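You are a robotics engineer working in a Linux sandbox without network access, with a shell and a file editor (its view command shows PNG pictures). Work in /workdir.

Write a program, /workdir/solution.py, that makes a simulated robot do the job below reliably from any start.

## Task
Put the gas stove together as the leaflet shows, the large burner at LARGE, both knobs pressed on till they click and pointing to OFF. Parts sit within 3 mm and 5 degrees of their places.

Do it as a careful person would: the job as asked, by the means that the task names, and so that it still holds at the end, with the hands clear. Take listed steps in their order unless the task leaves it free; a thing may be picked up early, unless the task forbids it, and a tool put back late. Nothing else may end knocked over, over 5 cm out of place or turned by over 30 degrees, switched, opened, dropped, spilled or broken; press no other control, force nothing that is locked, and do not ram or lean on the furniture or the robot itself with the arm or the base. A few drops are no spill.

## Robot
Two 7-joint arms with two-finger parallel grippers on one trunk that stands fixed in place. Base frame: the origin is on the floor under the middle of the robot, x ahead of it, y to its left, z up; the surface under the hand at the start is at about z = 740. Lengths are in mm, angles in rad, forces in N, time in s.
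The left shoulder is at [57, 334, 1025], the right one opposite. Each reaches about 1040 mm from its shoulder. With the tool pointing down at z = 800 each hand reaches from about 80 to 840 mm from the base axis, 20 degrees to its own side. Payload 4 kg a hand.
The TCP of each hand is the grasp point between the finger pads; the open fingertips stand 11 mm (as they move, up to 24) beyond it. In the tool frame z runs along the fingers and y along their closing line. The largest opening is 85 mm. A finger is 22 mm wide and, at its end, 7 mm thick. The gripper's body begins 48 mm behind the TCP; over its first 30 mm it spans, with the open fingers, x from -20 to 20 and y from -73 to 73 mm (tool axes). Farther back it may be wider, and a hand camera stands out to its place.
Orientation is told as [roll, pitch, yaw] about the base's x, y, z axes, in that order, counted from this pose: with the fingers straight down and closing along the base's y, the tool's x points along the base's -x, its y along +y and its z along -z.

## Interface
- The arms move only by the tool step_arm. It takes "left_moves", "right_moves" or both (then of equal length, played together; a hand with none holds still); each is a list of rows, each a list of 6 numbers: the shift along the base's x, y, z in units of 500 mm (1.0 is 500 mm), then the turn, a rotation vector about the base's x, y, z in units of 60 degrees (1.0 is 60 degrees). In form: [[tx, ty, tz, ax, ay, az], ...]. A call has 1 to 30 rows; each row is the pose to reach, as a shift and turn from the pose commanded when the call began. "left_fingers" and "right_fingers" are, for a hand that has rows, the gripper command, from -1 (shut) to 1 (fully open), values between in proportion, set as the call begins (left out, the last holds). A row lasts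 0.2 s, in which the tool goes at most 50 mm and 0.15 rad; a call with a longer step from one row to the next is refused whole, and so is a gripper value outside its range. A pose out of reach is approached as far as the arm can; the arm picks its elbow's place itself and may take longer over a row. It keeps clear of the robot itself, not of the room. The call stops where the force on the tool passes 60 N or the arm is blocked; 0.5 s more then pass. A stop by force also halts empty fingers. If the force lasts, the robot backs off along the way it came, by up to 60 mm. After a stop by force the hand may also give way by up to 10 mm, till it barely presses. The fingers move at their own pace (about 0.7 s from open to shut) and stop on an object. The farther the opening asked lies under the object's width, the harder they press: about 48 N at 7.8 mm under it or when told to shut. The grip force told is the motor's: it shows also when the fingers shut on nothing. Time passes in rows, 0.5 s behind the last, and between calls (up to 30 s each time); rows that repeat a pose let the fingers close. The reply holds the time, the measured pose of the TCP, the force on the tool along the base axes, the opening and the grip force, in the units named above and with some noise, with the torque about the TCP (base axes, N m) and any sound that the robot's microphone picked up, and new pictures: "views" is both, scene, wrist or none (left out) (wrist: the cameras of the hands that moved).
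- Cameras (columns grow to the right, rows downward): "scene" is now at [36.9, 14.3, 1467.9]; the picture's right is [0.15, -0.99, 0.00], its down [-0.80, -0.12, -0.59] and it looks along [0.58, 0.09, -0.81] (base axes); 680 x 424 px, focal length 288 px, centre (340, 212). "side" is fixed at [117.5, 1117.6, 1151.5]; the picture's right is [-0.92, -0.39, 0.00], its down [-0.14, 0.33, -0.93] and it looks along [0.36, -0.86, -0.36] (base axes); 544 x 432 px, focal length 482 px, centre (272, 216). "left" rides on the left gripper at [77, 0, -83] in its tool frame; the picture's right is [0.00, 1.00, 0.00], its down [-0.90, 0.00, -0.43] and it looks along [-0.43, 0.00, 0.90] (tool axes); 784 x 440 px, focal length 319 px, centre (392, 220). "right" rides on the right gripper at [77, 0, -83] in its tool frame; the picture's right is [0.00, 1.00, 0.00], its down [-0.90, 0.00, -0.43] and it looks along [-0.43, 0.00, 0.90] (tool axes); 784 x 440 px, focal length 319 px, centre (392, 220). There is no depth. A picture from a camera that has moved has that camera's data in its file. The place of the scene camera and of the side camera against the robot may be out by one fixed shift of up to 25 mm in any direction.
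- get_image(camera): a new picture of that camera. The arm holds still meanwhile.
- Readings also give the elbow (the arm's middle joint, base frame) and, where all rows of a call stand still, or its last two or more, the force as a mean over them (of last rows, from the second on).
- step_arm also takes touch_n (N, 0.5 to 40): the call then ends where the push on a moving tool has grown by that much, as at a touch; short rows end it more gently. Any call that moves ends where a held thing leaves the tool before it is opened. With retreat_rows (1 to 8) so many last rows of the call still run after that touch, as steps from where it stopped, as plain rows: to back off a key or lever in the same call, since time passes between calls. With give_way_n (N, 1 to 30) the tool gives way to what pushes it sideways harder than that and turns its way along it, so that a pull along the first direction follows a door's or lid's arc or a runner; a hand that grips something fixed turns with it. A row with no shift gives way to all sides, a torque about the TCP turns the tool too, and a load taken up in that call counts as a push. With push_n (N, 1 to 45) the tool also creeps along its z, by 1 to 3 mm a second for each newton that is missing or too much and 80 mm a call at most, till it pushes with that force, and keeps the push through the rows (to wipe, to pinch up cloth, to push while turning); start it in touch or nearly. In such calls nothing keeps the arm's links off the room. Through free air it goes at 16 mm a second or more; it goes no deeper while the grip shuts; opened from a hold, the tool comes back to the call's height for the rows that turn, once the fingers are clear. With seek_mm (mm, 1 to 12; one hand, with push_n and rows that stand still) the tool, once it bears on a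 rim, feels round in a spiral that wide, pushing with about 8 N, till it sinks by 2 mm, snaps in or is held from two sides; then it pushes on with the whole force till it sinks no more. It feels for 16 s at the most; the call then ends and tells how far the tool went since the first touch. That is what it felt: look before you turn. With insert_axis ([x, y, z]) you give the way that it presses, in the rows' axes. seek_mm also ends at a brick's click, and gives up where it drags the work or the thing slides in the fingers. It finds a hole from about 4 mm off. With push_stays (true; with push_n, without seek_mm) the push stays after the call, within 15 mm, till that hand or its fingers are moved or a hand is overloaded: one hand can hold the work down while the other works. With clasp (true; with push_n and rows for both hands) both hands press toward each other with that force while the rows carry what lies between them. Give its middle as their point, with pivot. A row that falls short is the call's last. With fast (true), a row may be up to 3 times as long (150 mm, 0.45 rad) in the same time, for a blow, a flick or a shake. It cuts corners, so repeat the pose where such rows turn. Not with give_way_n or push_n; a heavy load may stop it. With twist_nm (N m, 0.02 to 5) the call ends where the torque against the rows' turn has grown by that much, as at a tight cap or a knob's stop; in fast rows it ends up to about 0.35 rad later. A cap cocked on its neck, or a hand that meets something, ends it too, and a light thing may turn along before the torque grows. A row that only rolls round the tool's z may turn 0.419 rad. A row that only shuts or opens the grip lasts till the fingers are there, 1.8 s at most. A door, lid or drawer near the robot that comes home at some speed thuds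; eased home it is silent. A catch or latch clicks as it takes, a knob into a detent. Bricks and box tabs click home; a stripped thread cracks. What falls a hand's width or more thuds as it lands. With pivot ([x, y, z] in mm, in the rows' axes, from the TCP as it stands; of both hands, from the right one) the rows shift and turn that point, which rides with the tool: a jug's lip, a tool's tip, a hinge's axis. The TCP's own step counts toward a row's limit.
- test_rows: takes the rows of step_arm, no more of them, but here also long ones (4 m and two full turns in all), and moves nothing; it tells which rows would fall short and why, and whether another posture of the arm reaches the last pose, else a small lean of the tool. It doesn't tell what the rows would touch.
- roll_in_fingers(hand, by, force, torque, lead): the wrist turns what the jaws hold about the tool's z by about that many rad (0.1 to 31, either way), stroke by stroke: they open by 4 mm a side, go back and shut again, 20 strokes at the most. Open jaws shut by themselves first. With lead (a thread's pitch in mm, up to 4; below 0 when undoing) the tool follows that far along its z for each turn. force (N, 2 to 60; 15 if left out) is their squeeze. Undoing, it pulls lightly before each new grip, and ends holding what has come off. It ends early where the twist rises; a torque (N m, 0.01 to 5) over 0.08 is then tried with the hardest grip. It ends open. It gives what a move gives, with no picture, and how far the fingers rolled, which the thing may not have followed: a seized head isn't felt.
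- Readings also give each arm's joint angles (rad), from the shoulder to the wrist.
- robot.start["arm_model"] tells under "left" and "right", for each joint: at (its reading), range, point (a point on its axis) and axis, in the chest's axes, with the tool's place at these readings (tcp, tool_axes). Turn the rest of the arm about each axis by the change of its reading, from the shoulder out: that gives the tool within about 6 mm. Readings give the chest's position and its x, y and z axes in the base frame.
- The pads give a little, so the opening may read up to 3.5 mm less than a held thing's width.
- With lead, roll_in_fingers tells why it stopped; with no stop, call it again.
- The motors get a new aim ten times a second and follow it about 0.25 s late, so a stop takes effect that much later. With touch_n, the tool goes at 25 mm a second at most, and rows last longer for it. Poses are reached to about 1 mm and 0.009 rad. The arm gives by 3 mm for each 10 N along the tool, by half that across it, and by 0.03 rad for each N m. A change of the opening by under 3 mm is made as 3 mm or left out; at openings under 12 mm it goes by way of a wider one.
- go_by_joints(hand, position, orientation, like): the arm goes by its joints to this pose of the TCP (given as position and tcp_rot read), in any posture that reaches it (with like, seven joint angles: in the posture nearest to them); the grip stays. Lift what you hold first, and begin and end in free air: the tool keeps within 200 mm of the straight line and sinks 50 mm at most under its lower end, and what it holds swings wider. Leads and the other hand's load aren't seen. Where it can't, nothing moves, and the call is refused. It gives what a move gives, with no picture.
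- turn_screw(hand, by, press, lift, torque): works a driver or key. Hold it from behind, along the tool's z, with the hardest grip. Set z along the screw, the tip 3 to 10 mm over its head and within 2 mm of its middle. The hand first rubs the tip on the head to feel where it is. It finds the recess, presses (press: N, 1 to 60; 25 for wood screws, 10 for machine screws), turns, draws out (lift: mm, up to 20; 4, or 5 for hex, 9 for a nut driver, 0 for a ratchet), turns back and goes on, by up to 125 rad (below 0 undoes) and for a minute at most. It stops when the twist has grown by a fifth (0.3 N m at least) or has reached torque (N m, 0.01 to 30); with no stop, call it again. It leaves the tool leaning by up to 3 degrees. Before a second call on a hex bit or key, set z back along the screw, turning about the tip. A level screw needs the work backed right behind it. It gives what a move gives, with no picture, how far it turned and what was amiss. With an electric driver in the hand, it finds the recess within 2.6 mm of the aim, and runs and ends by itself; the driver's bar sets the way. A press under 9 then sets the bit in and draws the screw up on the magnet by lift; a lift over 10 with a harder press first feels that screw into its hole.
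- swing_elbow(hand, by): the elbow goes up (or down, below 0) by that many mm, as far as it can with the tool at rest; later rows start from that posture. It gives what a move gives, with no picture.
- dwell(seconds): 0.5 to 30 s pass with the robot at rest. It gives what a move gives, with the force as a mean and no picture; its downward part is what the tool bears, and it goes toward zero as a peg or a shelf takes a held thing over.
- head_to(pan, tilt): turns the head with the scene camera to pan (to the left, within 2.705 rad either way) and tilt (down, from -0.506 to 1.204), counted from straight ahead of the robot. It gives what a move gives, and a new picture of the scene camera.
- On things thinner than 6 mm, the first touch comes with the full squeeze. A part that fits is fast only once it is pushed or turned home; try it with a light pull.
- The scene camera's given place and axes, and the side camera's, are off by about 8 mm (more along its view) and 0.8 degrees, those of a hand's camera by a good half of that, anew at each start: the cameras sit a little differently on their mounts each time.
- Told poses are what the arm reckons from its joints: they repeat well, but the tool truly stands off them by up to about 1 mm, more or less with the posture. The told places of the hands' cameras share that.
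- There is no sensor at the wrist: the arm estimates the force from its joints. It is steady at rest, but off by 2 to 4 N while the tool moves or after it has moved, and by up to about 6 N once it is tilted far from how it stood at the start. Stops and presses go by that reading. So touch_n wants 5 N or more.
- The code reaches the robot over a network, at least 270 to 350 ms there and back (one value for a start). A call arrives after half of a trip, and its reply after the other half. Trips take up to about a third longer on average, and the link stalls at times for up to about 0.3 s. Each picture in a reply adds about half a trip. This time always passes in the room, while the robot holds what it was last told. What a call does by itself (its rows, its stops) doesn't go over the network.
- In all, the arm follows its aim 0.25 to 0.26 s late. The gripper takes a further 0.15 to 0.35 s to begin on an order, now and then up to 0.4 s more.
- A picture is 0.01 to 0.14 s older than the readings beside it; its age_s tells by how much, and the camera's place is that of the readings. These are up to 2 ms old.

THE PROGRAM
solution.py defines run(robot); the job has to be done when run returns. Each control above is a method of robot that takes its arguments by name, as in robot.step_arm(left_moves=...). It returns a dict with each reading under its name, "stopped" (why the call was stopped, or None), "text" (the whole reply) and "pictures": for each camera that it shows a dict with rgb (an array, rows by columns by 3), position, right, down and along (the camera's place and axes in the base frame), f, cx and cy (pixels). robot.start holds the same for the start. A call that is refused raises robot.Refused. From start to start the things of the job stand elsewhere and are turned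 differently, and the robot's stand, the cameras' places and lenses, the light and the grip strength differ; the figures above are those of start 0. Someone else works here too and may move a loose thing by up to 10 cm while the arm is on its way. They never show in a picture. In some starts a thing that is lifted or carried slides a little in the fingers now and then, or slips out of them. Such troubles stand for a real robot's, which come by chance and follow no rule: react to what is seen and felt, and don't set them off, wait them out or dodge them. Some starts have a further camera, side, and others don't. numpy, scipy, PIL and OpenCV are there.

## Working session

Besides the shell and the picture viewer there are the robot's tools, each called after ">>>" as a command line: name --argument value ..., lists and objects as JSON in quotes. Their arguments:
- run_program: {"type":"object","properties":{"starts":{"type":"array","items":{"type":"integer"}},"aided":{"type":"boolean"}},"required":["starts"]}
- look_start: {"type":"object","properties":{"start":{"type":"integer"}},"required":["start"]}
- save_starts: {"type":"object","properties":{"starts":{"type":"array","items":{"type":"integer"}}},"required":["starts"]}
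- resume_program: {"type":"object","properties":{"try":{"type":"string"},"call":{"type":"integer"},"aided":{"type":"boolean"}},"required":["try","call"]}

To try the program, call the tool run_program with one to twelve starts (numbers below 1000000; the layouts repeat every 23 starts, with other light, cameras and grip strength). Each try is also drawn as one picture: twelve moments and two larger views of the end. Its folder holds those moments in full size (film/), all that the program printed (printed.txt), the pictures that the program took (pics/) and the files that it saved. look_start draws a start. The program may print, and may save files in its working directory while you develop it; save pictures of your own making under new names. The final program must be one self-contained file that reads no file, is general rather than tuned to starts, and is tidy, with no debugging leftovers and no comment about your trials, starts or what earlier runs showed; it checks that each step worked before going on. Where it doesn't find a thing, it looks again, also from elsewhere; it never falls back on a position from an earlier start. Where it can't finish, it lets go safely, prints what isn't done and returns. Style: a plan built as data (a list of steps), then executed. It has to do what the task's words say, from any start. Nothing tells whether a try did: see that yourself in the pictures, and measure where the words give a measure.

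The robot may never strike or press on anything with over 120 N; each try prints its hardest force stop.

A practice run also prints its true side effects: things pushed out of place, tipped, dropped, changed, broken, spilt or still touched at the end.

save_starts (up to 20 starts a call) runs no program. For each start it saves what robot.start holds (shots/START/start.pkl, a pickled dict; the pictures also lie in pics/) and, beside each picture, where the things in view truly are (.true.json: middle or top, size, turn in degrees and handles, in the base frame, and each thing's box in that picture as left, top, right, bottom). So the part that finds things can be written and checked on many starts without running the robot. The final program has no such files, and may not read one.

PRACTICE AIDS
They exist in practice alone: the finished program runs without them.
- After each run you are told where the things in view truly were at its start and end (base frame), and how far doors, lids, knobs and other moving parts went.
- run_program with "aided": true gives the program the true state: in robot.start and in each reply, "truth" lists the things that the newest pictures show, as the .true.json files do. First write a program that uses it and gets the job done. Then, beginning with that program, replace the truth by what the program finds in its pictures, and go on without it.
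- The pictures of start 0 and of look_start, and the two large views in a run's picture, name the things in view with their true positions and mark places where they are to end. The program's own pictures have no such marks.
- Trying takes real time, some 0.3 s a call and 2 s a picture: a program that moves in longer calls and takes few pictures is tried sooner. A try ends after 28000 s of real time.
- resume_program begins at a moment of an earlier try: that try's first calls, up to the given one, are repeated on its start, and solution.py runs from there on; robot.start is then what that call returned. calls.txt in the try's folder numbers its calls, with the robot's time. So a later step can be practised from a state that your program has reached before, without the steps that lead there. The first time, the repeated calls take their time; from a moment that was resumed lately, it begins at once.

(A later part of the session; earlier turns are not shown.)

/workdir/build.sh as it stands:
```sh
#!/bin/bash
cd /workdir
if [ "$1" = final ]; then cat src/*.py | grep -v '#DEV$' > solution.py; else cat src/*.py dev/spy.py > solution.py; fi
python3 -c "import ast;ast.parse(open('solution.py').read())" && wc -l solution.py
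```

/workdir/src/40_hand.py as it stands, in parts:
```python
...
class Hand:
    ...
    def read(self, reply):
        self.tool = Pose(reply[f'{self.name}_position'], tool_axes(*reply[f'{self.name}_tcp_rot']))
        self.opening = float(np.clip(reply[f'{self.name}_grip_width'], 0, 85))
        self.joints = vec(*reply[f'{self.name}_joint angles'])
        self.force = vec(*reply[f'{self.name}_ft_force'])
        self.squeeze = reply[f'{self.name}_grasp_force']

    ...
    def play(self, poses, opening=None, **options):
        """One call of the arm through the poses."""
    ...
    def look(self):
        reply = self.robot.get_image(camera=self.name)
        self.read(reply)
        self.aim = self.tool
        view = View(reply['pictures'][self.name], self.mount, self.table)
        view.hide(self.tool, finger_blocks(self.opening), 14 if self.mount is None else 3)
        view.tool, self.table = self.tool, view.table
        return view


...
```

```bash
cd /workdir && cat src/50_plan.py src/60_job.py dev/spy.py dev/lib.py
```

```text
# ---------------------------------------------------------------------------------------------
# The plan
# ---------------------------------------------------------------------------------------------

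@dataclass(frozen=True)
class Step:
    shape: Shape
    label: str          # the burner that the part belongs to
    places: tuple       # where on the stove: at the burner post or at the spindle
    seat: float         # height of the seated part's underside over the stove top
    over: float         # height of the highest thing that it has to pass on its way down
    guides: tuple       # what it has to fit round or into
    press: bool = False

    def __str__(self):
        return f'the {self.shape.name} at {self.label}'


STAGES = [
    lambda size: Step(TRAY, size, 'post', 0, 16, (POST,)),
    lambda size: Step(CUP[size], size, 'post', 2, 16, (POST,)),
    lambda size: Step(BURNER, size, 'post', 21, 37, (CUP[size],)),
    lambda size: Step(FLAME_RING[size], size, 'post', 21, 55, (CUP[size],)),
    lambda size: Step(LID[size], size, 'post', 29, 55, (FLAME_RING[size], BURNER)),
    lambda size: Step(SUPPORT, size, 'post', 0, 55, (TRAY,)),
    lambda size: Step(KNOB_RING, size, 'spindle', 0, 20, (SPINDLE,)),
    lambda size: Step(KNOB, size, 'spindle', 8, 20, (SPINDLE,), press=True),
]
PLAN = [stage(size) for stage in STAGES for size in ('LARGE', 'SMALL')]


# ---------------------------------------------------------------------------------------------
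# Grasps
# ---------------------------------------------------------------------------------------------

@dataclass
class Grasp:
    tool: Pose          # in the part's frame
    width: float
    opening: float      # on the way in
    cost: float


TIP_HEIGHT = {**{cup: 8.0 for cup in CUP.values()}, **{ring: 4.5 for ring in FLAME_RING.values()},
              **{lid: 5.5 for lid in LID.values()}, BURNER: 15.0, KNOB_RING: 2.0, KNOB: 4.0}
TRAY_WALL_LEAN = 0.495
PITCHES = np.arange(-4, 5) * 0.135
YAWS = np.arange(24) * np.pi / 12


def pinch(tips, axes, width, opening, cost):
    return Grasp(Pose(tips - axes[:, 2] * fingertip(width), axes), width, opening, cost)


def grasps_of(shape):
    """The ways to hold an upright part so that it can be set into its seat."""
    if shape is TRAY:
        return [pinch(vec(0, 69.8 * side, 6.6), tool_axes(-TRAY_WALL_LEAN * side, 0, 0), 3.5, 9.0, 0)
                for side in (1, -1)]
    if shape is SUPPORT:
        return [pinch(52 * heading(np.pi / 4) + UP * 48, tool_axes(0, pitch, np.pi / 4 + yaw), 5.0, 28.0,
                      cost + 12 * pitch ** 2)
                for yaw, cost in ((np.pi, 0), (0, 1.5)) for pitch in (0, -0.27, 0.27)]
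    width = 38.0 if shape is KNOB else 2 * shape.radius
    return [pinch(UP * max(TIP_HEIGHT[shape], 1.6 + 8.5 * abs(np.sin(pitch))), tool_axes(0, pitch, yaw),
                  width, min(85.0, width + 20), 14 * pitch ** 2)
            for pitch in PITCHES for yaw in (YAWS if shape is KNOB else [0])]


def look_alikes(shape, pose):
    """The poses that put the part just where this one does."""
    turns = np.arange(0, 2 * np.pi - 1e-6, shape.period) if shape.period else YAWS
    return [Pose(pose.p, pose.R @ turn(UP * angle)) for angle in turns]


def backed_off(tool, distance):
    return tool.shifted(-distance * tool.R[:, 2])


# ---------------------------------------------------------------------------------------------
# Keeping clear of things
# ---------------------------------------------------------------------------------------------

def patch(corner, first, second, spacing):
    """Points over the parallelogram with that corner and these two sides."""
    a, b = (np.linspace(0, 1, int(norm(side) / spacing) + 2) for side in (first, second))
    return (corner + a[:, None, None] * first + b[:, None] * second).reshape(-1, 3)


def walls_of(block, spacing):
    low, (x, y, z) = vec(*block.low), np.diag(vec(*block.high) - vec(*block.low))
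    return np.vstack([patch(corner, side, z, spacing) for corner, side in ((low, x), (low + y, x), (low, y), (low + x, y))])


def leaflet_cloud(leaflet):
    foot, top, back, far_foot = leaflet_corners(leaflet)[:4]
    across = far_foot - foot
    side = np.vstack([patch(foot + share * (top - foot), (1 - share) * (back - foot), 0 * UP, 10)
                      for share in np.linspace(0, 1, 28)])
    return np.vstack([patch(foot, top - foot, across, 12), side, side + across])


class Obstacles:
    def __init__(self, points, stove, wall):
        self.points, self.stove, self.wall = points, stove, wall

    def clearance(self, tool, opening, held=None, enough=25.0):
        """The least distance of the gripper, and of what it holds, from the things round it."""
        near = self.points[np.abs(self.points - (tool.p - 100 * tool.R[:, 2])).max(1) < 280]
        local = tool.into(near)
        local = local[(np.abs(local[:, :2]).max(1) < 100 + enough) & (local[:, 2] < 25 + enough)]
        least = min(block.distance(local).min(initial=enough) for block in finger_blocks(opening) + BODY_BLOCKS)
        corners = tool.out(BODY_CORNERS)
        least = min(least, STOVE_BODY.distance(self.stove.into(corners)).min(), corners[:, 2].min() - TABLE_Z,
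                    self.wall - corners[:, 0].max())
        if held is not None:
            local = (tool @ held.pose).into(near)
            beyond = np.stack([np.hypot(local[:, 0], local[:, 1]) - held.shape.radius,
                               np.maximum(-local[:, 2], local[:, 2] - held.shape.height)], 1)
            least = min(least, np.linalg.norm(np.maximum(beyond, 0), axis=1).min(initial=enough))
        return float(least)

    def cost(self, hand, poses, opening, least=2.5):
        """How bad these poses are for the hand; infinite if it can't take one of them."""
        total = max(hand.strain(pose) for pose in poses)
        gap = np.inf
        for pose in poses:
            if total == np.inf or gap < least:
                return np.inf
            gap = min(gap, self.clearance(pose, opening))
        return np.inf if gap < least else total + (max(0.0, 18 - gap) / 6) ** 2

    def route(self, hand, start, goal, opening, held=None):
        """Poses to go through from start to goal, by the lowest way that is clear and within reach."""
        margin = min(10.0, *(self.clearance(pose, opening, held) - 1.5 for pose in (start, goal)))
        front = self.stove.p[0] - 30
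        options = []
        for rise in (0, 35, 80, 140):
            height = max(start.p[2], goal.p[2]) + rise
            first, last = start.at_height(height), goal.at_height(height)
            drawn_in = [pose.shifted(vec(front - pose.p[0], 0, 0)) for pose in (first, last)]
            for middle in ([], drawn_in[:1], drawn_in[1:], drawn_in):
                options += [[first, *middle, last, goal], [*middle, last, goal], [first, *middle, goal]]
        best, widest = None, -np.inf
        for goals in [[goal]] + options:
            poses = [pose for a, b in zip([start, *goals], goals) for pose in hand.between(a, b, 14.0, 0.15)]
            if all(hand.strain(pose, slack=1.0) < np.inf for pose in poses[2:-1:2]):
                gap = np.inf
                for pose in poses:
                    gap = min(gap, self.clearance(pose, opening, held))
                    if gap <= widest:
                        break
                if gap > widest:
                    best, widest = goals, gap
                if gap >= margin:
                    break
        if best is None or widest < min(margin, 3.0):
            raise Trouble(f'no clear way for the {hand.name} hand')
        return [pose for before, pose in zip([start, *best], best)
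                if norm(pose.p - before.p) > 0.5 or norm(pose.R - before.R) > 1e-3] or [goal]


BODY_CORNERS = np.vstack([block.corners() for block in BODY_BLOCKS])


# ---------------------------------------------------------------------------------------------
# The job
# ---------------------------------------------------------------------------------------------

STAND_OFF = 60.0        # from a grasp back to where the hand looks at the part
HOVER = 9.0             # of a carried part over what it has to pass
GOOD_FIT = 0.42
ATTEMPTS = 6


class Unfinished(Exception):
    """The job can't go on."""


@dataclass
class Transfer:
    """How a hand takes a part and where its tool will be once the part is set down."""
    hand: Hand
    grasp: Grasp
    pick: Pose
    place: Pose
    cost: float


class Job:
    def __init__(self, robot):
        self.robot = robot
        self.hands = [Hand(robot, 'left'), Hand(robot, 'right')]
        self.stove = None       # rough pose; each hand has its own exact one
        self.leaflet = None
        self.wall = np.inf
        self.sides = {}         # label: 1 for the stove's left, -1 for its right
        self.loose = []         # parts that lie about
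        self.fitted = {}        # step: its part, in the stove's frame

    # ----- what stands where

    def stove_for(self, hand):
        return hand.stove or self.stove

    def seat(self, step):
        """The part's place, in the stove's frame."""
        places = POST_AT if step.places == 'post' else SPINDLE_AT
        return Pose(places[self.sides[step.label]] + UP * step.seat)

    def on_stove(self, hand):
        fixed = ([Thing(POST, Pose(p)) for p in POST_AT.values()]
                 + [Thing(SPINDLE, Pose(p)) for p in SPINDLE_AT.values()])
        return [Thing(t.shape, self.stove_for(hand) @ t.pose) for t in fixed + list(self.fitted.values())]

    def stack(self, hand, step):
        """What is already at the step's place."""
        axis = self.stove_for(hand).out(self.seat(step).p)
        return [thing for thing in self.on_stove(hand) if norm((thing.pose.p - axis)[:2]) < 20]

    def obstacles(self, hand, without=None, away_from=None):
        stove = self.stove_for(hand)
        things = [thing for thing in self.loose if thing is not without]
        things += [thing for thing in self.on_stove(hand)
                   if away_from is None or norm((thing.pose.p - away_from)[:2]) > 20]
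        clouds = [thing.pose.out(thing.shape.cloud(5.0)) for thing in things]
        clouds += [stove.out(walls_of(STOVE_BODY, 7.0)), stove.out(walls_of(GAS_PIPE, 6.0))]
        if self.leaflet is not None:
            clouds.append(leaflet_cloud(self.leaflet))
        return Obstacles(np.vstack(clouds), stove, self.wall)

    def table_in(self, hand, view):
        stove = self.stove_for(hand)
        hidden = view.outline(stove.out(STOVE_BODY.corners()), 3) | view.outline(stove.out(GAS_PIPE.corners()), 3)
        if self.leaflet is not None:
            hidden |= view.outline(leaflet_corners(self.leaflet), 3)
        return Floor(view, stove.p[2] - STOVE_HEIGHT, 'green', view.free & (1 - hidden))

    def travel(self, hand, goal, opening=None, step=FREE):
        widest = max(hand.opening, opening or 0)
        goals = self.obstacles(hand).route(hand, hand.aim, goal, widest, hand.held)
        log('travel', hand.name, [g.p.round() for g in goals], hand.angles(goal))  #DEV
        hand.move(*goals, step=step, opening=opening)

    def rest(self, hand):
        if norm(hand.tool.p - hand.rest.p) < 5:
            return
        try:
            self.travel(hand, hand.rest)
        except Trouble:
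            self.travel(hand, backed_off(hand.aim, 60))
        log('rest', hand.name, hand.joints)  #DEV
        if np.abs(hand.joints - REST_JOINTS).max() > 0.45 or norm(hand.tool.p - hand.rest.p) > 5:
            hand.go_to_rest()
            log('rested', hand.name, hand.joints)  #DEV

    def use(self, hand):
        """Gets the other hand out of the way."""
        for other in self.hands:
            if other is not hand:
                self.rest(other)

    # ----- getting to know the place

    def prepare(self):
        for hand in self.hands:
            hand.go_to_rest()
            log('rested', hand.name, hand.joints)  #DEV
        self.find_stove()
        vote = sum(self.calibrate_hand(hand) for hand in self.hands)
        log('vote', vote)  #DEV
        if abs(vote) < 0.05:
            raise Unfinished('the labels LARGE and SMALL could not be read')
        self.sides = {'LARGE': int(np.sign(vote)), 'SMALL': -int(np.sign(vote))}
        self.find_leaflet()
        for hand in self.hands:
            self.survey(hand)

    def find_stove(self):
        for x, y, z in ((400, 110, 1060), (330, 300, 1100), (500, 20, 1100)):
            for hand in self.hands:
                hand.move(Pose(vec(x, y * hand.side, z), tool_axes(0, 0.1, 0.1 * hand.side)))
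                self.stove = locate_stove(hand.look())
                if self.stove is not None:
                    log('stove', self.stove.p, self.stove.yaw)  #DEV
                    return
                hand.move(hand.rest)
        raise Unfinished('the stove was not found')

    def calibrate_hand(self, hand):
        """Looks at the stove's marks from all round; returns what the labels read."""
        self.use(hand)
        views = []
        for x, y, distance, pitch, twist in (
                (-75, 85, 290, 0.2, 0.3), (-65, 95, 200, -0.25, 0.4), (-65, 110, 190, 0.0, 1.6),
                (-70, 100, 250, 0.35, 1.9), (-60, 95, 210, 0.0, 3.1), (-90, 60, 290, 0.1, 2.6),
                (-70, 100, 250, 0.0, 1.0), (-70, 80, 230, 0.2, 2.2), (-80, 100, 260, 0.0, 0.5)):
            point = self.stove.out(vec(x, y * hand.side, 0))
            pose = looking_at(point, distance, pitch, np.arctan2(*(point - hand.shoulder)[1::-1]) + twist * hand.side)
            if hand.strain(pose) == np.inf:
                continue
            self.travel(hand, pose)
            views.append(hand.look())
            if len(views) >= 6:
                mount, stove, error = calibrate(views, self.stove)
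                log('calib', hand.name, mount.p, np.degrees(rotvec_of(mount.R)), stove.p, np.degrees(stove.yaw), error)  #DEV
                if error < 0.45:
                    hand.mount, hand.stove, self.stove = mount, stove, stove
                    return label_vote(views, stove)
        raise Unfinished(f"the {hand.name} hand's camera could not be calibrated")

    def view_of(self, hand, point, distance, lowest=0.0):
        """Takes a picture of the point from as nearly above as the hand can; None if it can't."""
        obstacles, options = self.obstacles(hand), []
        for short in (0, 60, 120, 200):
            target = point - short * heading(np.arctan2(*(point - hand.shoulder)[1::-1]))
            for pitch in (0.3, 0.1, -0.1, -0.3):
                for twist in (0.35, 0.9, 1.6):
                    yaw = np.arctan2(*(target - hand.shoulder)[1::-1]) + twist * hand.side
                    pose = looking_at(target, distance, pitch, yaw)
                    pose = pose.at_height(max(pose.p[2], lowest))
                    options.append((hand.strain(pose) + short / 40 + (0.3 - pitch) * 2 + 0.3 * twist, pose))
        for cost, pose in sorted(options, key=lambda option: option[0])[:12]:
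< truncated lines 326-407 >
...ions.append((obstacles.cost(hand, poses, opening), tool))
        return [option for option in options if option[0] < np.inf]

    def transfers(self, part, step):
        """Ways to take the part to its seat, the best first."""
        seat, found = self.stove.out(self.seat(step).p), []
        for hand in self.hands:
            if norm((part.pose.p - hand.shoulder)[:2]) > 920:
                continue
            round_part, round_seat = self.obstacles(hand, without=part), self.obstacles(hand, part, seat)
            for grasp in sorted(grasps_of(step.shape), key=lambda g: g.cost):
                if len(found) > 20 and grasp.cost > min(t.cost for t in found) + 1.5:
                    break
                picks = []
                for pose in look_alikes(step.shape, part.pose):
                    tool = pose @ grasp.tool
                    poses = [tool, backed_off(tool, 25), backed_off(tool, STAND_OFF), tool.shifted(UP * 90)]
                    picks.append((round_part.cost(hand, poses, grasp.opening), tool))
                picks = [pick for pick in picks if pick[0] < np.inf]
                places = self.place_options(hand, step, grasp.tool, grasp.opening, round_seat) if picks else []
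                for pick_cost, pick in picks if places else []:
                    yaw = hand.angles(pick)[2]
                    cost, place = min(((cost + 0.2 * abs(hand.angles(tool)[2] - yaw), tool) for cost, tool in places),
                                      key=lambda option: option[0])
                    cost += grasp.cost + pick_cost + 0.1 * abs(yaw - hand.angles(hand.aim)[2])
                    found.append(Transfer(hand, grasp, pick, place, cost))
        return sorted(found, key=lambda transfer: transfer.cost)

    def choose_transfer(self, part, step):
        """The best transfer that the robot says it can do."""
        transfers = self.transfers(part, step)
        for transfer in transfers[:6] + transfers[6::4][:14]:
            hand, pick = transfer.hand, transfer.pick
            self.use(hand)
            before, lifted = backed_off(pick, STAND_OFF), pick.shifted(UP * 20)
            held = Thing(step.shape, transfer.grasp.tool.inverse())
            try:
                there = self.obstacles(hand).route(hand, hand.aim, before, transfer.grasp.opening)
                back = self.obstacles(hand, part).route(hand, lifted, self.aiming_pose(hand, step, transfer.place),
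                                                        transfer.grasp.width, held)
            except Trouble:
                log('  no route')  #DEV
                continue
            if hand.can_reach([*there, pick, lifted, *back, transfer.place]):
                log('transfer', hand.name, 'cost %.1f' % transfer.cost, pick.p, hand.angles(pick), '->', hand.angles(transfer.place))  #DEV
                return transfer
            log('  cannot reach', hand.angles(pick), hand.angles(transfer.place))  #DEV
        raise Trouble(f'no hand can take the {step.shape.name} to its place')

    def take(self, step):
        """Finds the step's part and lifts it."""
        for _ in range(4):
            part = self.find(step)
            transfer = self.choose_transfer(part, step)
            hand, grasp = transfer.hand, transfer.grasp
            self.travel(hand, backed_off(transfer.pick, STAND_OFF), opening=max(grasp.opening, 30.0))
            view = hand.look()
            seen = refine(view, part)
            log('before grasp', seen.pose.p - part.pose.p, np.degrees(wrap(seen.pose.yaw - part.pose.yaw)), seen.score, pic=(view, seen))  #DEV
            if seen.score > GOOD_FIT and abs(wrap(seen.pose.yaw - part.pose.yaw)) < 0.25:
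                break
            self.loose.remove(part)
            self.take_in(hand, view, part.pose.p, 200)
            view = self.view_of(hand, part.pose.p, 300)
            if view is not None:
                self.take_in(hand, view, part.pose.p, 300)
        else:
            raise Trouble(f'the {step.shape.name} is not where it was seen')
        pick = (seen.pose @ part.pose.inverse()) @ transfer.pick
        part.pose = seen.pose
        hand.move(backed_off(pick, step.shape.height + 6 if step.shape is not SUPPORT else 30), step=20.0, opening=grasp.opening)
        if hand.feel(pick, 10.0) and (hand.tool.p - pick.p)[2] > 2.0:
            hand.move(backed_off(hand.aim, STAND_OFF), step=20.0)
            raise Trouble(f'the fingers met something on their way to the {step.shape.name}')
        hand.grip(0.0)
        log('grip', hand.opening, hand.squeeze, hand.tool.p - pick.p, hand.force)  #DEV
        if not -3.5 < hand.opening - grasp.width < 3.0 or hand.opening < 1.0:
            hand.grip(max(grasp.opening, 13.0))
            hand.move(backed_off(hand.aim, STAND_OFF), step=20.0)
            raise Trouble(f'the fingers did not close on the {step.shape.name}')
        self.loose.remove(part)
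        hand.held, hand.grasp = Thing(step.shape, grasp.tool.inverse()), grasp
        hand.move(pick.shifted(UP * 20), step=10.0)
        return transfer

    # ----- setting it in

    def see_held(self, hand, view):
        """Measures how the part lies in the fingers now."""
        held, tool = hand.held, view.tool
        expected = Thing(held.shape, tool @ held.pose)
        large = held.shape in (TRAY, SUPPORT)
        loose = (3, 3, 3, 0.06, 0.1, 0.06) if large else (3, 1.5, 3, 0.01, 0.15, 0.2 if held.shape is KNOB else 0.01)
        firm = (3, 1.5, 1.5, 0.002, 0.002, 0.1 if held.shape is KNOB else 0.002)
        pivot, fits = tool.out(UP * (fingertip(hand.opening) - 6)), []

        def fit(angle, reach, spread):
            R = turn(tool.R[:, 1] * angle)
            thing = Thing(held.shape, Pose(pivot + R @ (expected.pose.p - pivot), R @ expected.pose.R))
            shifts = square(np.zeros(3), reach, 0.6, tool.R[:, [0, 2, 1]]).reshape(-1, 3)
            shifts = np.vstack([shifts + tool.R[:, 1] * y for y in (-1.4, -0.7, 0, 0.7, 1.4)])
            thing.pose = thing.pose.shifted(best_shift(view, thing, shifts)[0])
            frame = np.eye(3) if spread is firm else tool.R
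            return fit_edges([view], thing, (2, 2, *spread[2:]) if spread is firm else spread, frame=frame)

        level, free = fit(0, 2.5, firm), fit(0, 2.5, loose)
        swung = norm(rotvec_of(free.pose.R @ expected.pose.R.T)[:2])
        best = free if large or (swung > 0.035 and free.score > level.score + 0.03) else level
        log('held', 'level', tool.into(level.pose.p) - held.pose.p, '%.2f' % level.score, 'free', tool.into(free.pose.p) - held.pose.p, np.degrees(rotvec_of(free.pose.R @ expected.pose.R.T) @ tool.R), '%.2f' % free.score, pic=(view, best))  #DEV
        if best.score < 0.6:
            wide = max((fit(angle, 10, loose) for angle in np.arange(-4, 5) * 0.09), key=lambda thing: thing.score)
            log('held wide', tool.into(wide.pose.p) - held.pose.p, np.degrees(rotvec_of(wide.pose.R @ expected.pose.R.T) @ tool.R), '%.2f' % wide.score, pic=(view, wide))  #DEV
            best = wide if wide.score > best.score + 0.08 else best
        if best.score < 0.3:
            raise Trouble(f'the {held.shape.name} does not show in the fingers')
        hand.held = Thing(held.shape, tool.inverse() @ best.pose)
        return best

    def see_seat(self, hand, step, view, held):
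        """Where the part has to go, from what it fits round; as calibrated, where that does not show."""
        seat, stack = hand.stove @ self.seat(step), self.stack(hand, step)
        middles = []
        for guide in (thing for thing in stack if thing.shape in step.guides):
            others = [thing for thing in stack if thing is not guide] + [held]
            seen = refine(view, guide, (1.0, 1.0, 0.05, 0.001, 0.001, 0.001), others, search=1.5)
            log('guide', guide.shape.name, seen.pose.p - guide.pose.p, seen.pose.p - seat.p, '%.2f' % seen.score, pic=(view, seen, others))  #DEV
            middles.append((seen if seen.score > GOOD_FIT else guide).pose.p)
        return Pose(vec(*np.mean(middles, axis=0)[:2], seat.p[2]), seat.R)

    def line_up(self, hand, step):
        """Looks at the held part and its place; gives the tool pose that seats it."""
        view = hand.look()
        held = self.see_held(hand, view)
        seat = self.see_seat(hand, step, view, held)
        R = turn_between(held.pose.R[:, 2], UP)
        if step.shape.period:
            R = turn(UP * wrap(seat.yaw - Pose(seat.p, R @ held.pose.R).yaw, step.shape.period)) @ R
        return Pose(seat.p, R @ held.pose.R) @ hand.held.pose.inverse()

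    def set_in(self, hand, step, place):
        self.travel(hand, self.aiming_pose(hand, step, place), step=CARRY)
        for attempt in range(4):
            for _ in range(3):
                place = self.line_up(hand, step)
                if norm(rotvec_of(place.R @ hand.tool.R.T)) < 0.04:
                    break
                hand.move(self.aiming_pose(hand, step, place), step=15.0)
            hover = place.shifted(UP * (step.over - step.seat + HOVER))
            hand.move(hover, step=15.0)
            hand.feel(place.shifted(-2.0 * UP), 9.0, step=3.0)
            gap = (hand.tool.p - place.p)[2]
            log('down', hand.tool.p - place.p, hand.force, hand.opening)  #DEV
            if step.press and gap < step.over - step.seat - 2.5:
                for force in (25.0, 40.0):  #DEV
                    hand.feel(place.shifted(-14.0 * UP), force, step=1.0)  #DEV
                    log('pressed', hand.tool.p - place.p, hand.force, hand.opening)  #DEV
                return
            if gap < (3.5 if step.shape in LID.values() else 2.2):
                return
            hand.move(hover, self.aiming_pose(hand, step, place), step=15.0)
        raise Trouble(f'{step} does not go into its seat')

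    def let_go(self, hand):
        hand.grip(max(hand.grasp.opening - 4, 13.0))
        hand.held = None
        hand.move(backed_off(hand.aim, STAND_OFF), step=15.0)

    def check(self, hand, step):
        view, seat = hand.look(), hand.stove @ self.seat(step)
        seen = refine(view, Thing(step.shape, seat), (2, 2, 2, 0.04, 0.04, 0.1), self.stack(hand, step), search=2.5)
        firm = refine(view, Thing(step.shape, seat), ON_A_SURFACE, self.stack(hand, step), search=2.5)
        log('check', seen.pose.p - seat.p, np.degrees(rotvec_of(seen.pose.R @ seat.R.T)), '%.2f' % seen.score, 'firm', firm.pose.p - seat.p, '%.2f' % firm.score, pic=(view, firm, self.stack(hand, step)))  #DEV
        self.fitted[step] = Thing(step.shape, hand.stove.inverse() @ firm.pose)

    def do(self, step):
        for _ in range(ATTEMPTS):
            try:
                log('=====', step)  #DEV
                transfer = self.take(step)
                self.set_in(transfer.hand, step, transfer.place)
                self.let_go(transfer.hand)
                self.check(transfer.hand, step)
                return
            except Trouble as trouble:
                print(f'Fitting {step}: {trouble}.')
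                if any(hand.held for hand in self.hands):  #DEV
                    raise Unfinished('dev stop')  #DEV
        raise Unfinished(f'{step} failed {ATTEMPTS} times')


def run(robot):
    robot = Spy(robot)  #DEV
    job = Job(robot)
    try:
        job.prepare()
        for step in PLAN:
            job.do(step)
        for hand in job.hands:
            job.rest(hand)
    except (Unfinished, Trouble, robot.Refused) as reason:
        print(f'Stopped: {reason}.')
    finally:  #DEV
        dump()  #DEV
    left_over = [str(step) for step in PLAN if step not in job.fitted]
    print('Not done: ' + ', '.join(left_over) + '.' if left_over else 'The stove is put together.')


# ---- development aids
import pickle, sys, time
np.set_printoptions(precision=2, suppress=True, linewidth=200)
_LINES, _PICS, _STATE = [], [], {'calls': 0, 'clock': 0.0, 'pics': 0}


def log(*items, pic=None):
    text = ' '.join('%.2f' % i if isinstance(i, float) else str(i) for i in items).replace('array', '')
    _LINES.append('[%d %.0fs] %s' % (_STATE['calls'], _STATE['clock'], text))
    if pic is not None:
        view, thing = pic[:2]
        pack = lambda t: (t.shape.name, t.pose.p, t.pose.R, t.score)
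        _PICS.append(dict(tag=items[0], call=view.call, cam=(view.camera.p, view.camera.R), tool=(view.tool.p, view.tool.R),
                          opening=view.opening, thing=pack(thing), others=[pack(t) for t in (pic[2] if len(pic) > 2 else [])]))


def dump():
    open('log.txt', 'w').write('\n'.join(_LINES) + '\n')
    pickle.dump((_PICS, _VIEWS), open('log.pkl', 'wb'))


_VIEWS = {}
_look = Hand.look


def _spied_look(self):
    view = _look(self)
    view.call, view.opening = _STATE['calls'], self.opening
    _VIEWS[view.call] = dict(hand=self.name, told=(view.told.p, view.told.R), cam=(view.camera.p, view.camera.R),
                             tool=(view.tool.p, view.tool.R), opening=self.opening, table=view.table,
                             stove=self.stove and (self.stove.p, self.stove.R))
    return view


Hand.look = _spied_look


class Spy:
    def __init__(self, robot):
        self._robot, self.start, self.Refused = robot, robot.start, robot.Refused

    def __getattr__(self, name):
        method = getattr(self._robot, name)

        def call(**kw):
            _STATE['calls'] += 1
            try:
                reply = method(**kw)
            except self.Refused as e:
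                log('REFUSED', name, e)
                raise
            _STATE['clock'] = reply.get('clock', _STATE['clock'])
            odd = [l for l in reply['text'].split('\n') if not l.startswith(('left_', 'right_', 'chest', 'head', 'clock', 'left joints', 'right joints'))]
            if odd and name != 'get_image' and not (name == 'test_rows' and 'fall short' not in reply['text']):
                log('   >', name, ' | '.join(odd).replace("the force on the tool changed by as much as was asked; the commanded pose now lies on the row's line, as far along as the tool got", 'touch')[:260])
            return reply
        return call
import glob,sys,pickle,json,time
sys.path.append('/workdir')
exec(compile(''.join(open(f).read() for f in sorted(glob.glob('/workdir/src/*.py'))),'src','exec'))
from util import mosaic,gam,load
np.set_printoptions(precision=2,suppress=True,linewidth=200)
def overlay(view,things,k=4,half=None,others=()):
    t=things[0];uv=view.project(t.pose.out(t.shape.edges[:,:3]));c=(uv.min(0)+uv.max(0))/2
    h=half or (uv.max(0)-uv.min(0)).max()/2+8;k=380/(2*h)
    M=np.array([[-k,0,190+k*c[0]],[0,-k,190+k*c[1]]]);o=cv2.warpAffine(gam(view.rgb,.6),M,(380,380),flags=cv2.INTER_CUBIC)
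    for t in things:
        p,n=visible_edges(view,t,others)
        for q in view.project(t.pose.out(p))@M[:,:2].T+M[:,2]: cv2.circle(o,(int(round(q[0])),int(round(q[1]))),1,(0,80,255),-1)
    cv2.putText(o,'%s %.2f'%(things[0].shape.name,things[0].score),(4,14),0,.45,(255,0,255),1);return o
```

```bash
cd /workdir && sed -n 150,245p src/60_job.py; ./build.sh
```

```text
        """Takes a picture of the point from as nearly above as the hand can; None if it can't."""
        obstacles, options = self.obstacles(hand), []
        for short in (0, 60, 120, 200):
            target = point - short * heading(np.arctan2(*(point - hand.shoulder)[1::-1]))
            for pitch in (0.3, 0.1, -0.1, -0.3):
                for twist in (0.35, 0.9, 1.6):
                    yaw = np.arctan2(*(target - hand.shoulder)[1::-1]) + twist * hand.side
                    pose = looking_at(target, distance, pitch, yaw)
                    pose = pose.at_height(max(pose.p[2], lowest))
                    options.append((hand.strain(pose) + short / 40 + (0.3 - pitch) * 2 + 0.3 * twist, pose))
        for cost, pose in sorted(options, key=lambda option: option[0])[:12]:
            if cost < np.inf and obstacles.clearance(pose, 85.0) > 20:
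                self.use(hand)
                self.travel(hand, pose, opening=85.0)
                return hand.look()
        return None

    def find_leaflet(self):
        for x, y in ((130, 40), (170, 120), (100, -60)):
            for hand in sorted(self.hands, key=lambda h: -h.side * self.stove.p[1]):
                view = self.view_of(hand, self.stove.out(vec(x, y * hand.side, -STOVE_HEIGHT)), 400, lowest=1040)
                self.leaflet = view and locate_leaflet(self.table_in(hand, view), self.stove)
                if self.leaflet is not None:
                    log('leaflet', self.leaflet.p, np.degrees(self.leaflet.yaw))  #DEV
                    return
        raise Unfinished('the leaflet was not found')

    def survey(self, hand, places=((-100, 470), (130, 480), (310, 380))):
        """Looks over the hand's side of the table."""
        depths = []
        for x, y in places:
            point = self.stove.p + vec(x, y * hand.side, -STOVE_HEIGHT)
            view = self.view_of(hand, point, 340)
            if view is not None:
                self.take_in(hand, view, point, 420)
                depths.append(table_depth(self.table_in(hand, view)))
        if max(depths, default=0) > self.stove.p[0] + 300:
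            self.wall = min(self.wall, max(depths))
        log('wall', self.wall, depths)  #DEV

    def take_in(self, hand, view, centre, half):
        """Brings the list of loose parts up to date with what the view shows round centre."""
        floor = self.table_in(hand, view)
        found = []
        for rough in find_parts(floor, SHAPES, centre, half):
            exact = refine(view, rough)
            log('  seen', rough.shape.name, exact.pose.p, round(np.degrees(exact.pose.yaw)), '%.2f %.2f' % (rough.score, exact.score))  #DEV
            if exact.score > 0.3 and rough.score + exact.score > 1.15:
                found.append(Thing(rough.shape, exact.pose, rough.score + exact.score))
        green = view.colour('green') * floor.free
        for thing in list(self.loose):
            gone = sample(green, view.project(thing.pose.out(thing.shape.cloud(5.0)))).mean() > 0.6
            rival = next((new for new in found if same_place(new, thing)), None)
            if gone or (rival and (rival.shape is thing.shape or rival.score > thing.score)):
                self.loose.remove(thing)
            elif rival:
                found.remove(rival)
        self.loose += found

    def find(self, step):
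        """The loose part for this step; looks again, also from elsewhere, if none is known."""
        seat = self.stove.out(self.seat(step).p)
        searches = [(hand, places) for places in (((-140, 400), (60, 560), (280, 520)), ((-150, 600), (150, 330), (330, 280)))
                    for hand in self.hands]
        while True:
            known = [thing for thing in self.loose if thing.shape is step.shape]
            wanted = sum(other.shape is step.shape and other not in self.fitted for other in PLAN)
            if known and (len(known) >= wanted or not searches):
                known = sorted(known, key=lambda thing: -thing.score)[:wanted]
                return max(known, key=lambda thing: (thing.pose.p - self.stove.p)[1] * np.sign(seat[1] - self.stove.p[1]))
            if not searches:
                raise Unfinished(f'no {step.shape.name} was found')
            self.survey(*searches.pop(0))

    # ----- taking a part

    def aiming_pose(self, hand, step, seated):
        """From where the hand's camera sees both the part in the fingers and its place."""
        hover = seated.shifted(UP * (step.over - step.seat + HOVER))
        if step.shape in (TRAY, SUPPORT):
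            return hover
        hover = hover.shifted(UP * 12)
        target = self.stove_for(hand).out(self.seat(step).at_height(step.over - 10).p)
        eye, ray = hover.out(CAMERA_AT), hover.R @ vec(-0.12, 0, 1)
        return hover.shifted(target - (eye + ray * (target[2] - eye[2]) / ray[2]))

    def place_options(self, hand, step, grip, opening, obstacles):
        """Tool poses that seat a part held as grip (the tool in the part's frame), with their costs."""
        options = []
        for seat in look_alikes(step.shape, self.stove_for(hand) @ self.seat(step)):
            tool = seat @ grip
            poses = [tool, self.aiming_pose(hand, step, tool), backed_off(tool, STAND_OFF)]
            options.append((obstacles.cost(hand, poses, opening), tool))
        return [option for option in options if option[0] < np.inf]

    def transfers(self, part, step):
1579 solution.py
```

>>> run_program --starts '[0]'

```text
start 0: the program crashed; ended at 9 s after 4 calls; force stops 0; side effects: none; picture: runs/007_start0/film.png
truly, at the start (base frame, mm): gas stove middle [509.0, 102.0, 785.0], turned -87.0 degrees; drip tray middle [376.0, 486.0, 747.0], turned -92.0 degrees; large burner cup middle [400.0, 628.0, 757.0], turned -108.0 degrees; large flame ring middle [482.0, -455.0, 747.0], turned -86.0 degrees; centre burner middle [736.0, 430.0, 757.0], turned 128.0 degrees; pan support middle [580.0, 484.0, 773.0], turned -89.0 degrees; large burner lid middle [574.0, 713.0, 745.0], turned 147.0 degrees; knob ring middle [577.0, 609.0, 744.0], turned -96.0 degrees; drip tray middle [418.0, -269.0, 747.0], turned -82.0 degrees; small burner cup middle [366.0, -443.0, 757.0], turned -152.0 degrees; small flame ring middle [446.0,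 729.0, 747.0], turned 17.0 degrees; centre burner middle [857.0, -116.0, 757.0], turned 90.0 degrees; pan support middle [629.0, -308.0, 773.0], turned -90.0 degrees; small burner lid middle [590.0, -511.0, 745.0], turned 155.0 degrees; knob ring middle [907.0, -290.0, 744.0], turned 50.0 degrees; stove knob middle [812.0, 493.0, 754.0], turned -174.0 degrees
truly, at the end (base frame, mm): gas stove middle [509.0, 102.0, 785.0], turned -87.0 degrees; drip tray middle [376.0, 486.0, 747.0], turned -92.0 degrees; large burner cup middle [400.0, 628.0, 757.0], turned -108.0 degrees; large flame ring middle [482.0, -455.0, 747.0], turned -86.0 degrees; centre burner middle [736.0, 430.0, 757.0], turned 128.0 degrees; pan support middle [580.0, 484.0, 773.0], turned -89.0 degrees; large burner lid middle [574.0, 713.0, 745.0], turned 147.0 degrees; knob ring middle [577.0, 609.0, 744.0], turned -96.0 degrees; drip tray middle [418.0, -269.0, 747.0], turned -82.0 degrees; small burner cup middle [366.0, -443.0, 757.0], turned -152.0 degrees; small flame ring middle [446.0, 729.0, 747.0], turned 17.0 degrees; centre burner middle [857.0, -116.0, 757.0], turned 90.0 degrees; pan support middle [629.0, -308.0, 773.0], turned -90.0 degrees; small burner lid middle [590.0, -511.0, 745.0], turned 155.0 degrees; knob ring middle [907.0, -290.0, 744.0], turned 50.0 degrees; stove knob middle [812.0, 493.0, 754.0], turned -174.0 degrees
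Traceback (most recent call last):
  File "solution.py", line 1510, in run
    job.prepare()
    ~~~~~~~~~~~^^
  File "solution.py", line 1180, in prepare
    self.find_stove()
    ~~~~~~~~~~~~~~~^^
  File "solution.py", line 1194, in find_stove
    self.stove = locate_stove(hand.look())
                              ~~~~~~~~~^^
  File "solution.py", line 1549, in _spied_look
    view = _look(self)
  File "solution.py", line 898, in look
    self.read(reply)
    ~~~~~~~~~^^^^^^^
  File "solution.py", line 797, in read
    self.tool = Pose(reply[f'{self.name}_position'], tool_axes(*reply[f'{self.name}_tcp_rot']))
                     ~~~~~^^^^^^^^^^^^^^^^^^^^^^^^^
KeyError: 'left_position'
```

```bash
cd /workdir && python3 - <<'E'
import re
p='src/40_hand.py';s=open(p).read()
s=s.replace("""        reply = self.robot.get_image(camera=self.name)
        self.read(reply)
        self.aim = self.tool
""","""        \"\"\"A picture of the hand's camera. Later moves count from where the tool truly stood for it.\"\"\"
        reply = self.play([self.aim], views='wrist')
        self.aim = self.tool
""")
open(p,'w').write(s)
E
./build.sh; cat runs/007_start0/log.txt; ls runs/007_start0 runs/007_start0/pics
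```

```text
1579 solution.py
[1 2s] rested left [-1.12  0.3  -0.87  1.71  0.24  1.25  2.14]
[2 6s] rested right [-1.1   0.29 -0.84  1.71  0.23  1.24  2.15]
runs/007_start0:
calls.txt
film
film.png
log.pkl
log.txt
pics
printed.txt
solution.py

runs/007_start0/pics:
000_left.json
000_left.png
000_right.json
000_right.png
000_scene.json
000_scene.png
000_side.json
000_side.png
005_left.json
005_left.png
```

>>> run_program --starts '[0]'

```text
start 0: the program ran to its end; ended at 155 s after 68 calls; force stops 0; side effects: none; picture: runs/008_start0/film.png
truly, at the start (base frame, mm): gas stove middle [509.0, 102.0, 785.0], turned -87.0 degrees; drip tray middle [376.0, 486.0, 747.0], turned -92.0 degrees; large burner cup middle [400.0, 628.0, 757.0], turned -108.0 degrees; large flame ring middle [482.0, -455.0, 747.0], turned -86.0 degrees; centre burner middle [736.0, 430.0, 757.0], turned 128.0 degrees; pan support middle [580.0, 484.0, 773.0], turned -89.0 degrees; large burner lid middle [574.0, 713.0, 745.0], turned 147.0 degrees; knob ring middle [577.0, 609.0, 744.0], turned -96.0 degrees; drip tray middle [418.0, -269.0, 747.0], turned -82.0 degrees; small burner cup middle [366.0, -443.0, 757.0], turned -152.0 degrees; small flame ring middle [446.0, 729.0, 747.0], turned 17.0 degrees; centre burner middle [857.0, -116.0, 757.0], turned 90.0 degrees; pan support middle [629.0, -308.0, 773.0], turned -90.0 degrees; small burner lid middle [590.0, -511.0, 745.0], turned 155.0 degrees; knob ring middle [907.0, -290.0, 744.0], turned 50.0 degrees; stove knob middle [812.0, 493.0, 754.0], turned -174.0 degrees
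truly, at the end (base frame, mm): gas stove middle [509.0, 102.0, 785.0], turned -87.0 degrees; drip tray middle [520.0, 238.0, 817.0], turned -89.0 degrees; large burner cup middle [341.0, 604.0, 757.0], turned -108.0 degrees; large flame ring middle [482.0, -455.0, 747.0], turned -86.0 degrees; centre burner middle [736.0, 430.0, 757.0], turned 128.0 degrees; pan support middle [580.0, 484.0, 773.0], turned -89.0 degrees; large burner lid middle [574.0, 713.0, 745.0], turned 147.0 degrees; knob ring middle [577.0, 609.0, 744.0], turned -96.0 degrees; drip tray middle [424.0, -268.0, 747.0], turned -82.0 degrees; small burner cup middle [366.0, -443.0, 757.0], turned -152.0 degrees; small flame ring middle [446.0, 729.0, 747.0], turned 17.0 degrees; centre burner middle [857.0, -116.0, 757.0], turned 90.0 degrees; pan support middle [629.0, -308.0, 773.0], turned -90.0 degrees; small burner lid middle [590.0, -511.0, 745.0], turned 155.0 degrees; knob ring middle [907.0, -290.0, 744.0], turned 50.0 degrees; stove knob middle [812.0, 493.0, 754.0], turned -174.0 degrees
Fitting the drip tray at SMALL: the left hand fell short: stopped in row 3 (left hand): the held thing left the tool; the commanded pose is now the measured one.
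Stopped: dev stop.
Not done: the drip tray at SMALL, the large burner cup at LARGE, the small burner cup at SMALL, the centre burner at LARGE, the centre burner at SMALL, the large flame ring at LARGE, the small flame ring at SMALL, the large burner lid at LARGE, the small burner lid at SMALL, the pan support at LARGE, the pan support at SMALL, the knob ring at LARGE, the knob ring at SMALL, the knob at LARGE, the knob at SMALL.
```

```bash
cd /workdir && cat runs/008_start0/log.txt
```

```text
[1 2s] rested left [-1.12  0.3  -0.87  1.71  0.24  1.25  2.14]
[2 6s] rested right [-1.1   0.29 -0.84  1.71  0.23  1.24  2.15]
[4 10s] stove [525.93 102.13 810.  ] 0.05
[4 10s] travel left [([435., 184., 995.])] [-0.    0.2  -0.07]
[6 13s] travel left [([423., 192., 902.])] [ 0.   -0.25  0.06]
[8 16s] travel left [([454., 204., 898.])] [0.   0.   1.29]
[10 21s] travel left [([451., 218., 954.])] [0.   0.35 1.57]
[12 24s] travel left [([474., 189., 916.])] [0.   0.   2.77]
[14 29s] travel left [([450., 133., 992.])] [0.   0.1  2.16]
[16 32s] calib left [-2.17 -1.83 -6.01] [-0.56 -0.   -0.26] [527.02 102.99 810.81] 3.44 0.12
[16 32s] travel left [([ 400.,  490., 1020.])] [0.  0.  1.2]
[17 36s] rest left [-1.07  0.29 -0.81  1.71  0.21  1.24  2.16]
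[17 36s] travel right [([447.,   9., 995.])] [0.   0.2  0.42]
[19 41s] travel right [([436.,  -5., 903.])] [ 0.   -0.25  0.29]
[21 44s] travel right [([466.,  -7., 899.])] [ 0.    0.   -0.93]
[23 49s] travel right [([470., -20., 955.])] [ 0.    0.35 -1.21]
[25 52s] travel right [([483.,  14., 917.])] [ 0.    0.   -2.41]
[27 58s] travel right [([448.,  67., 993.])] [ 0.    0.1  -1.83]
[29 61s] calib right [-2.11  3.97  4.43] [-0.27 -0.15  0.13] [527.59 102.86 809.07] 3.38 0.31
[29 61s] vote 4.81
[29 61s] travel right [([ 400., -490., 1020.])] [ 0.   0.  -1.2]
[30 65s] rest right [-0.79  0.22 -0.43  1.72  0.09  1.22  2.29]
[31 67s] rested right [-1.1   0.3  -0.85  1.71  0.23  1.25  2.14]
[31 67s] travel left [([ 588.,  147., 1040.])] [0.   0.1  0.05]
[33 71s] leaflet [725.24 120.64 740.81] 1.43
[33 71s] travel left [([427., 573., 973.])] [0.   0.3  0.92]
[35 76s]   seen drip tray [376.62 486.39 740.83] -1 0.99 1.00
[35 76s]   seen knob ring [577.83 608.49 740.8 ] 0 0.95 0.93
[35 76s]   seen large burner cup [401.41 627.92 740.8 ] 0 0.94 0.95
[35 76s]   seen pan support [580.38 483.66 740.79] 1 0.91 0.86
[35 76s]   seen centre burner [736.02 429.38 740.8 ] 0 0.90 0.93
[35 76s]   seen large burner lid [574.33 711.87 740.81] 0 0.90 0.90
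[35 76s]   seen small flame ring [446.4  728.61 740.8 ] 0 0.89 0.97
[35 76s]   seen knob [811.66 493.23 740.81] -80 0.79 0.88
[35 76s] travel left [([658., 583., 973.])] [0.   0.3  1.99]
[37 82s]   seen large burner lid [575.04 711.78 740.81] 0 0.93 0.96
[37 82s]   seen knob ring [578.33 608.63 740.81] 0 0.91 0.96
[37 82s]   seen centre burner [736.03 429.5  740.8 ] 0 0.88 0.94
[37 82s]   seen drip tray [377.1  486.36 740.82] 0 0.86 0.93
[37 82s]   seen pan support [579.81 483.59 740.81] 1 0.86 0.83
[37 82s]   seen knob [811.72 493.06 740.8 ] -81 0.85 0.79
[37 82s] travel left [([724., 415., 932.])] [ 0.   -0.3   0.54]
[39 89s]   seen centre burner [735.79 428.94 740.8 ] 0 0.90 0.89
[39 89s]   seen knob ring [577.62 607.59 740.81] 0 0.89 0.97
[39 89s]   seen knob [811.82 492.43 740.81] -82 0.86 0.88
[39 89s]   seen knob [589.59 700.09 740.81] 43 0.60 0.00
[39 89s]   seen knob [625.45 557.74 740.81] -67 0.59 0.28
[39 89s] wall 986.86 [723.3971588042143, 985.0410314877215, 986.8563832808944]
[39 89s] travel left [([ 400.,  490., 1020.])] [0.  0.  1.2]
[40 92s] rest left [-0.95  0.25 -0.64  1.72  0.15  1.23  2.22]
[40 92s] travel right [([ 427., -367.,  973.])] [-0.    0.3  -0.44]
[42 96s]   seen large flame ring [ 482.54 -456.18  739.08] 0 0.96 0.98
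[42 96s]   seen drip tray [ 418.73 -269.76  739.08] 0 0.94 1.00
[42 96s]   seen small burner lid [ 590.09 -512.22  739.08] 0 0.92 0.94
[42 96s]   seen small burner cup [ 366.48 -443.95  739.07] 0 0.92 0.97
[42 96s] travel right [([ 658., -377.,  973.])] [ 0.    0.3  -1.67]
[44 101s]   seen knob ring [ 906.52 -290.99  739.07] 0 0.95 0.90
[44 101s]   seen small burner lid [ 590.07 -511.3   739.08] 0 0.90 0.81
[44 101s]   seen knob [ 729.99 -452.88  739.07] 64 0.89 0.81
[44 101s]   seen drip tray [ 419.24 -269.12  739.09] -1 0.86 0.96
[44 101s]   seen pan support [ 629.19 -308.11  739.09] 0 0.80 0.84
[44 101s]   seen small burner cup [ 366.91 -443.08  739.07] 0 0.64 0.84
[44 101s] travel right [([ 750., -252.,  955.])] [ 0.   -0.1  -0.28]
[46 107s]   seen knob ring [ 907.89 -291.36  739.07] 0 0.93 0.94
[46 107s]   seen centre burner [ 857.81 -117.27  739.07] 0 0.91 0.86
[46 107s]   seen knob [ 730.91 -453.59  739.07] 66 0.90 0.82
[46 107s]   seen knob [ 599.28 -502.22  739.07] 67 0.73 0.41
[46 107s] wall 986.86 [592.2461231883128, 985.6647367903644, 987.8145218755365]
[46 107s] ===== the drip tray at LARGE
[46 107s] travel right [([ 400., -490., 1020.])] [ 0.   0.  -1.2]
[47 112s] rest right [-0.92  0.25 -0.59  1.71  0.14  1.23  2.23]
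[48 112s] transfer left cost 0.1 [435.09 543.37 768.65] [ 0.5  -0.    2.35] -> [0.49 0.   2.42]
[48 112s] travel left [([455., 563., 821.])] [ 0.5  -0.    2.35]
[50 117s] before grasp [-0.6   0.83 -0.02] 0.21 0.80
[53 123s] grip 4.30 44.80 [ 0.21 -0.42  0.19] [0.4 1.5 0.3]
[54 124s] travel left [([434., 544., 864.]), ([573., 299., 864.])] [0.49 0.   2.42]
[56 129s] held level [-0.89 -1.14  2.71] 0.30 free [-0.61 -2.01  1.66] [ 1.62 -0.5  -0.09] 0.53
[56 129s] held wide [-0.78 -1.27  3.48] [ 1.21 -0.45 -0.09] 0.56
[56 129s] guide burner post [ 0.92  0.54 -0.  ] [ 0.92  0.54 -0.  ] 0.89
[58 135s] down [ 0.33  0.15 -0.45] [0.3 0.9 3.2] 4.30
[61 140s] check [ 0.87  0.69 -0.29] [-0.16  0.4  -0.07] 0.77 firm [1.3  0.94 0.01] 0.75
[61 140s] ===== the drip tray at SMALL
[62 140s] transfer left cost 0.1 [ 340.47 -289.13  767.1 ] [-0.49 -0.    1.82] -> [-0.49 -0.    1.89]
[62 140s] travel left [([ 313., -296.,  889.]), ([ 313., -296.,  820.])] [-0.49 -0.    1.82]
[64 147s] before grasp [1.35 1.47 0.02] -1.12 0.57
[67 153s] grip 4.10 44.60 [-0.36  0.55 -0.23] [ 0.2 -0.5  0.9]
[68 154s]    > step_arm stopped in row 3 (left hand): the held thing left the tool; the commanded pose is now the measured one
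```

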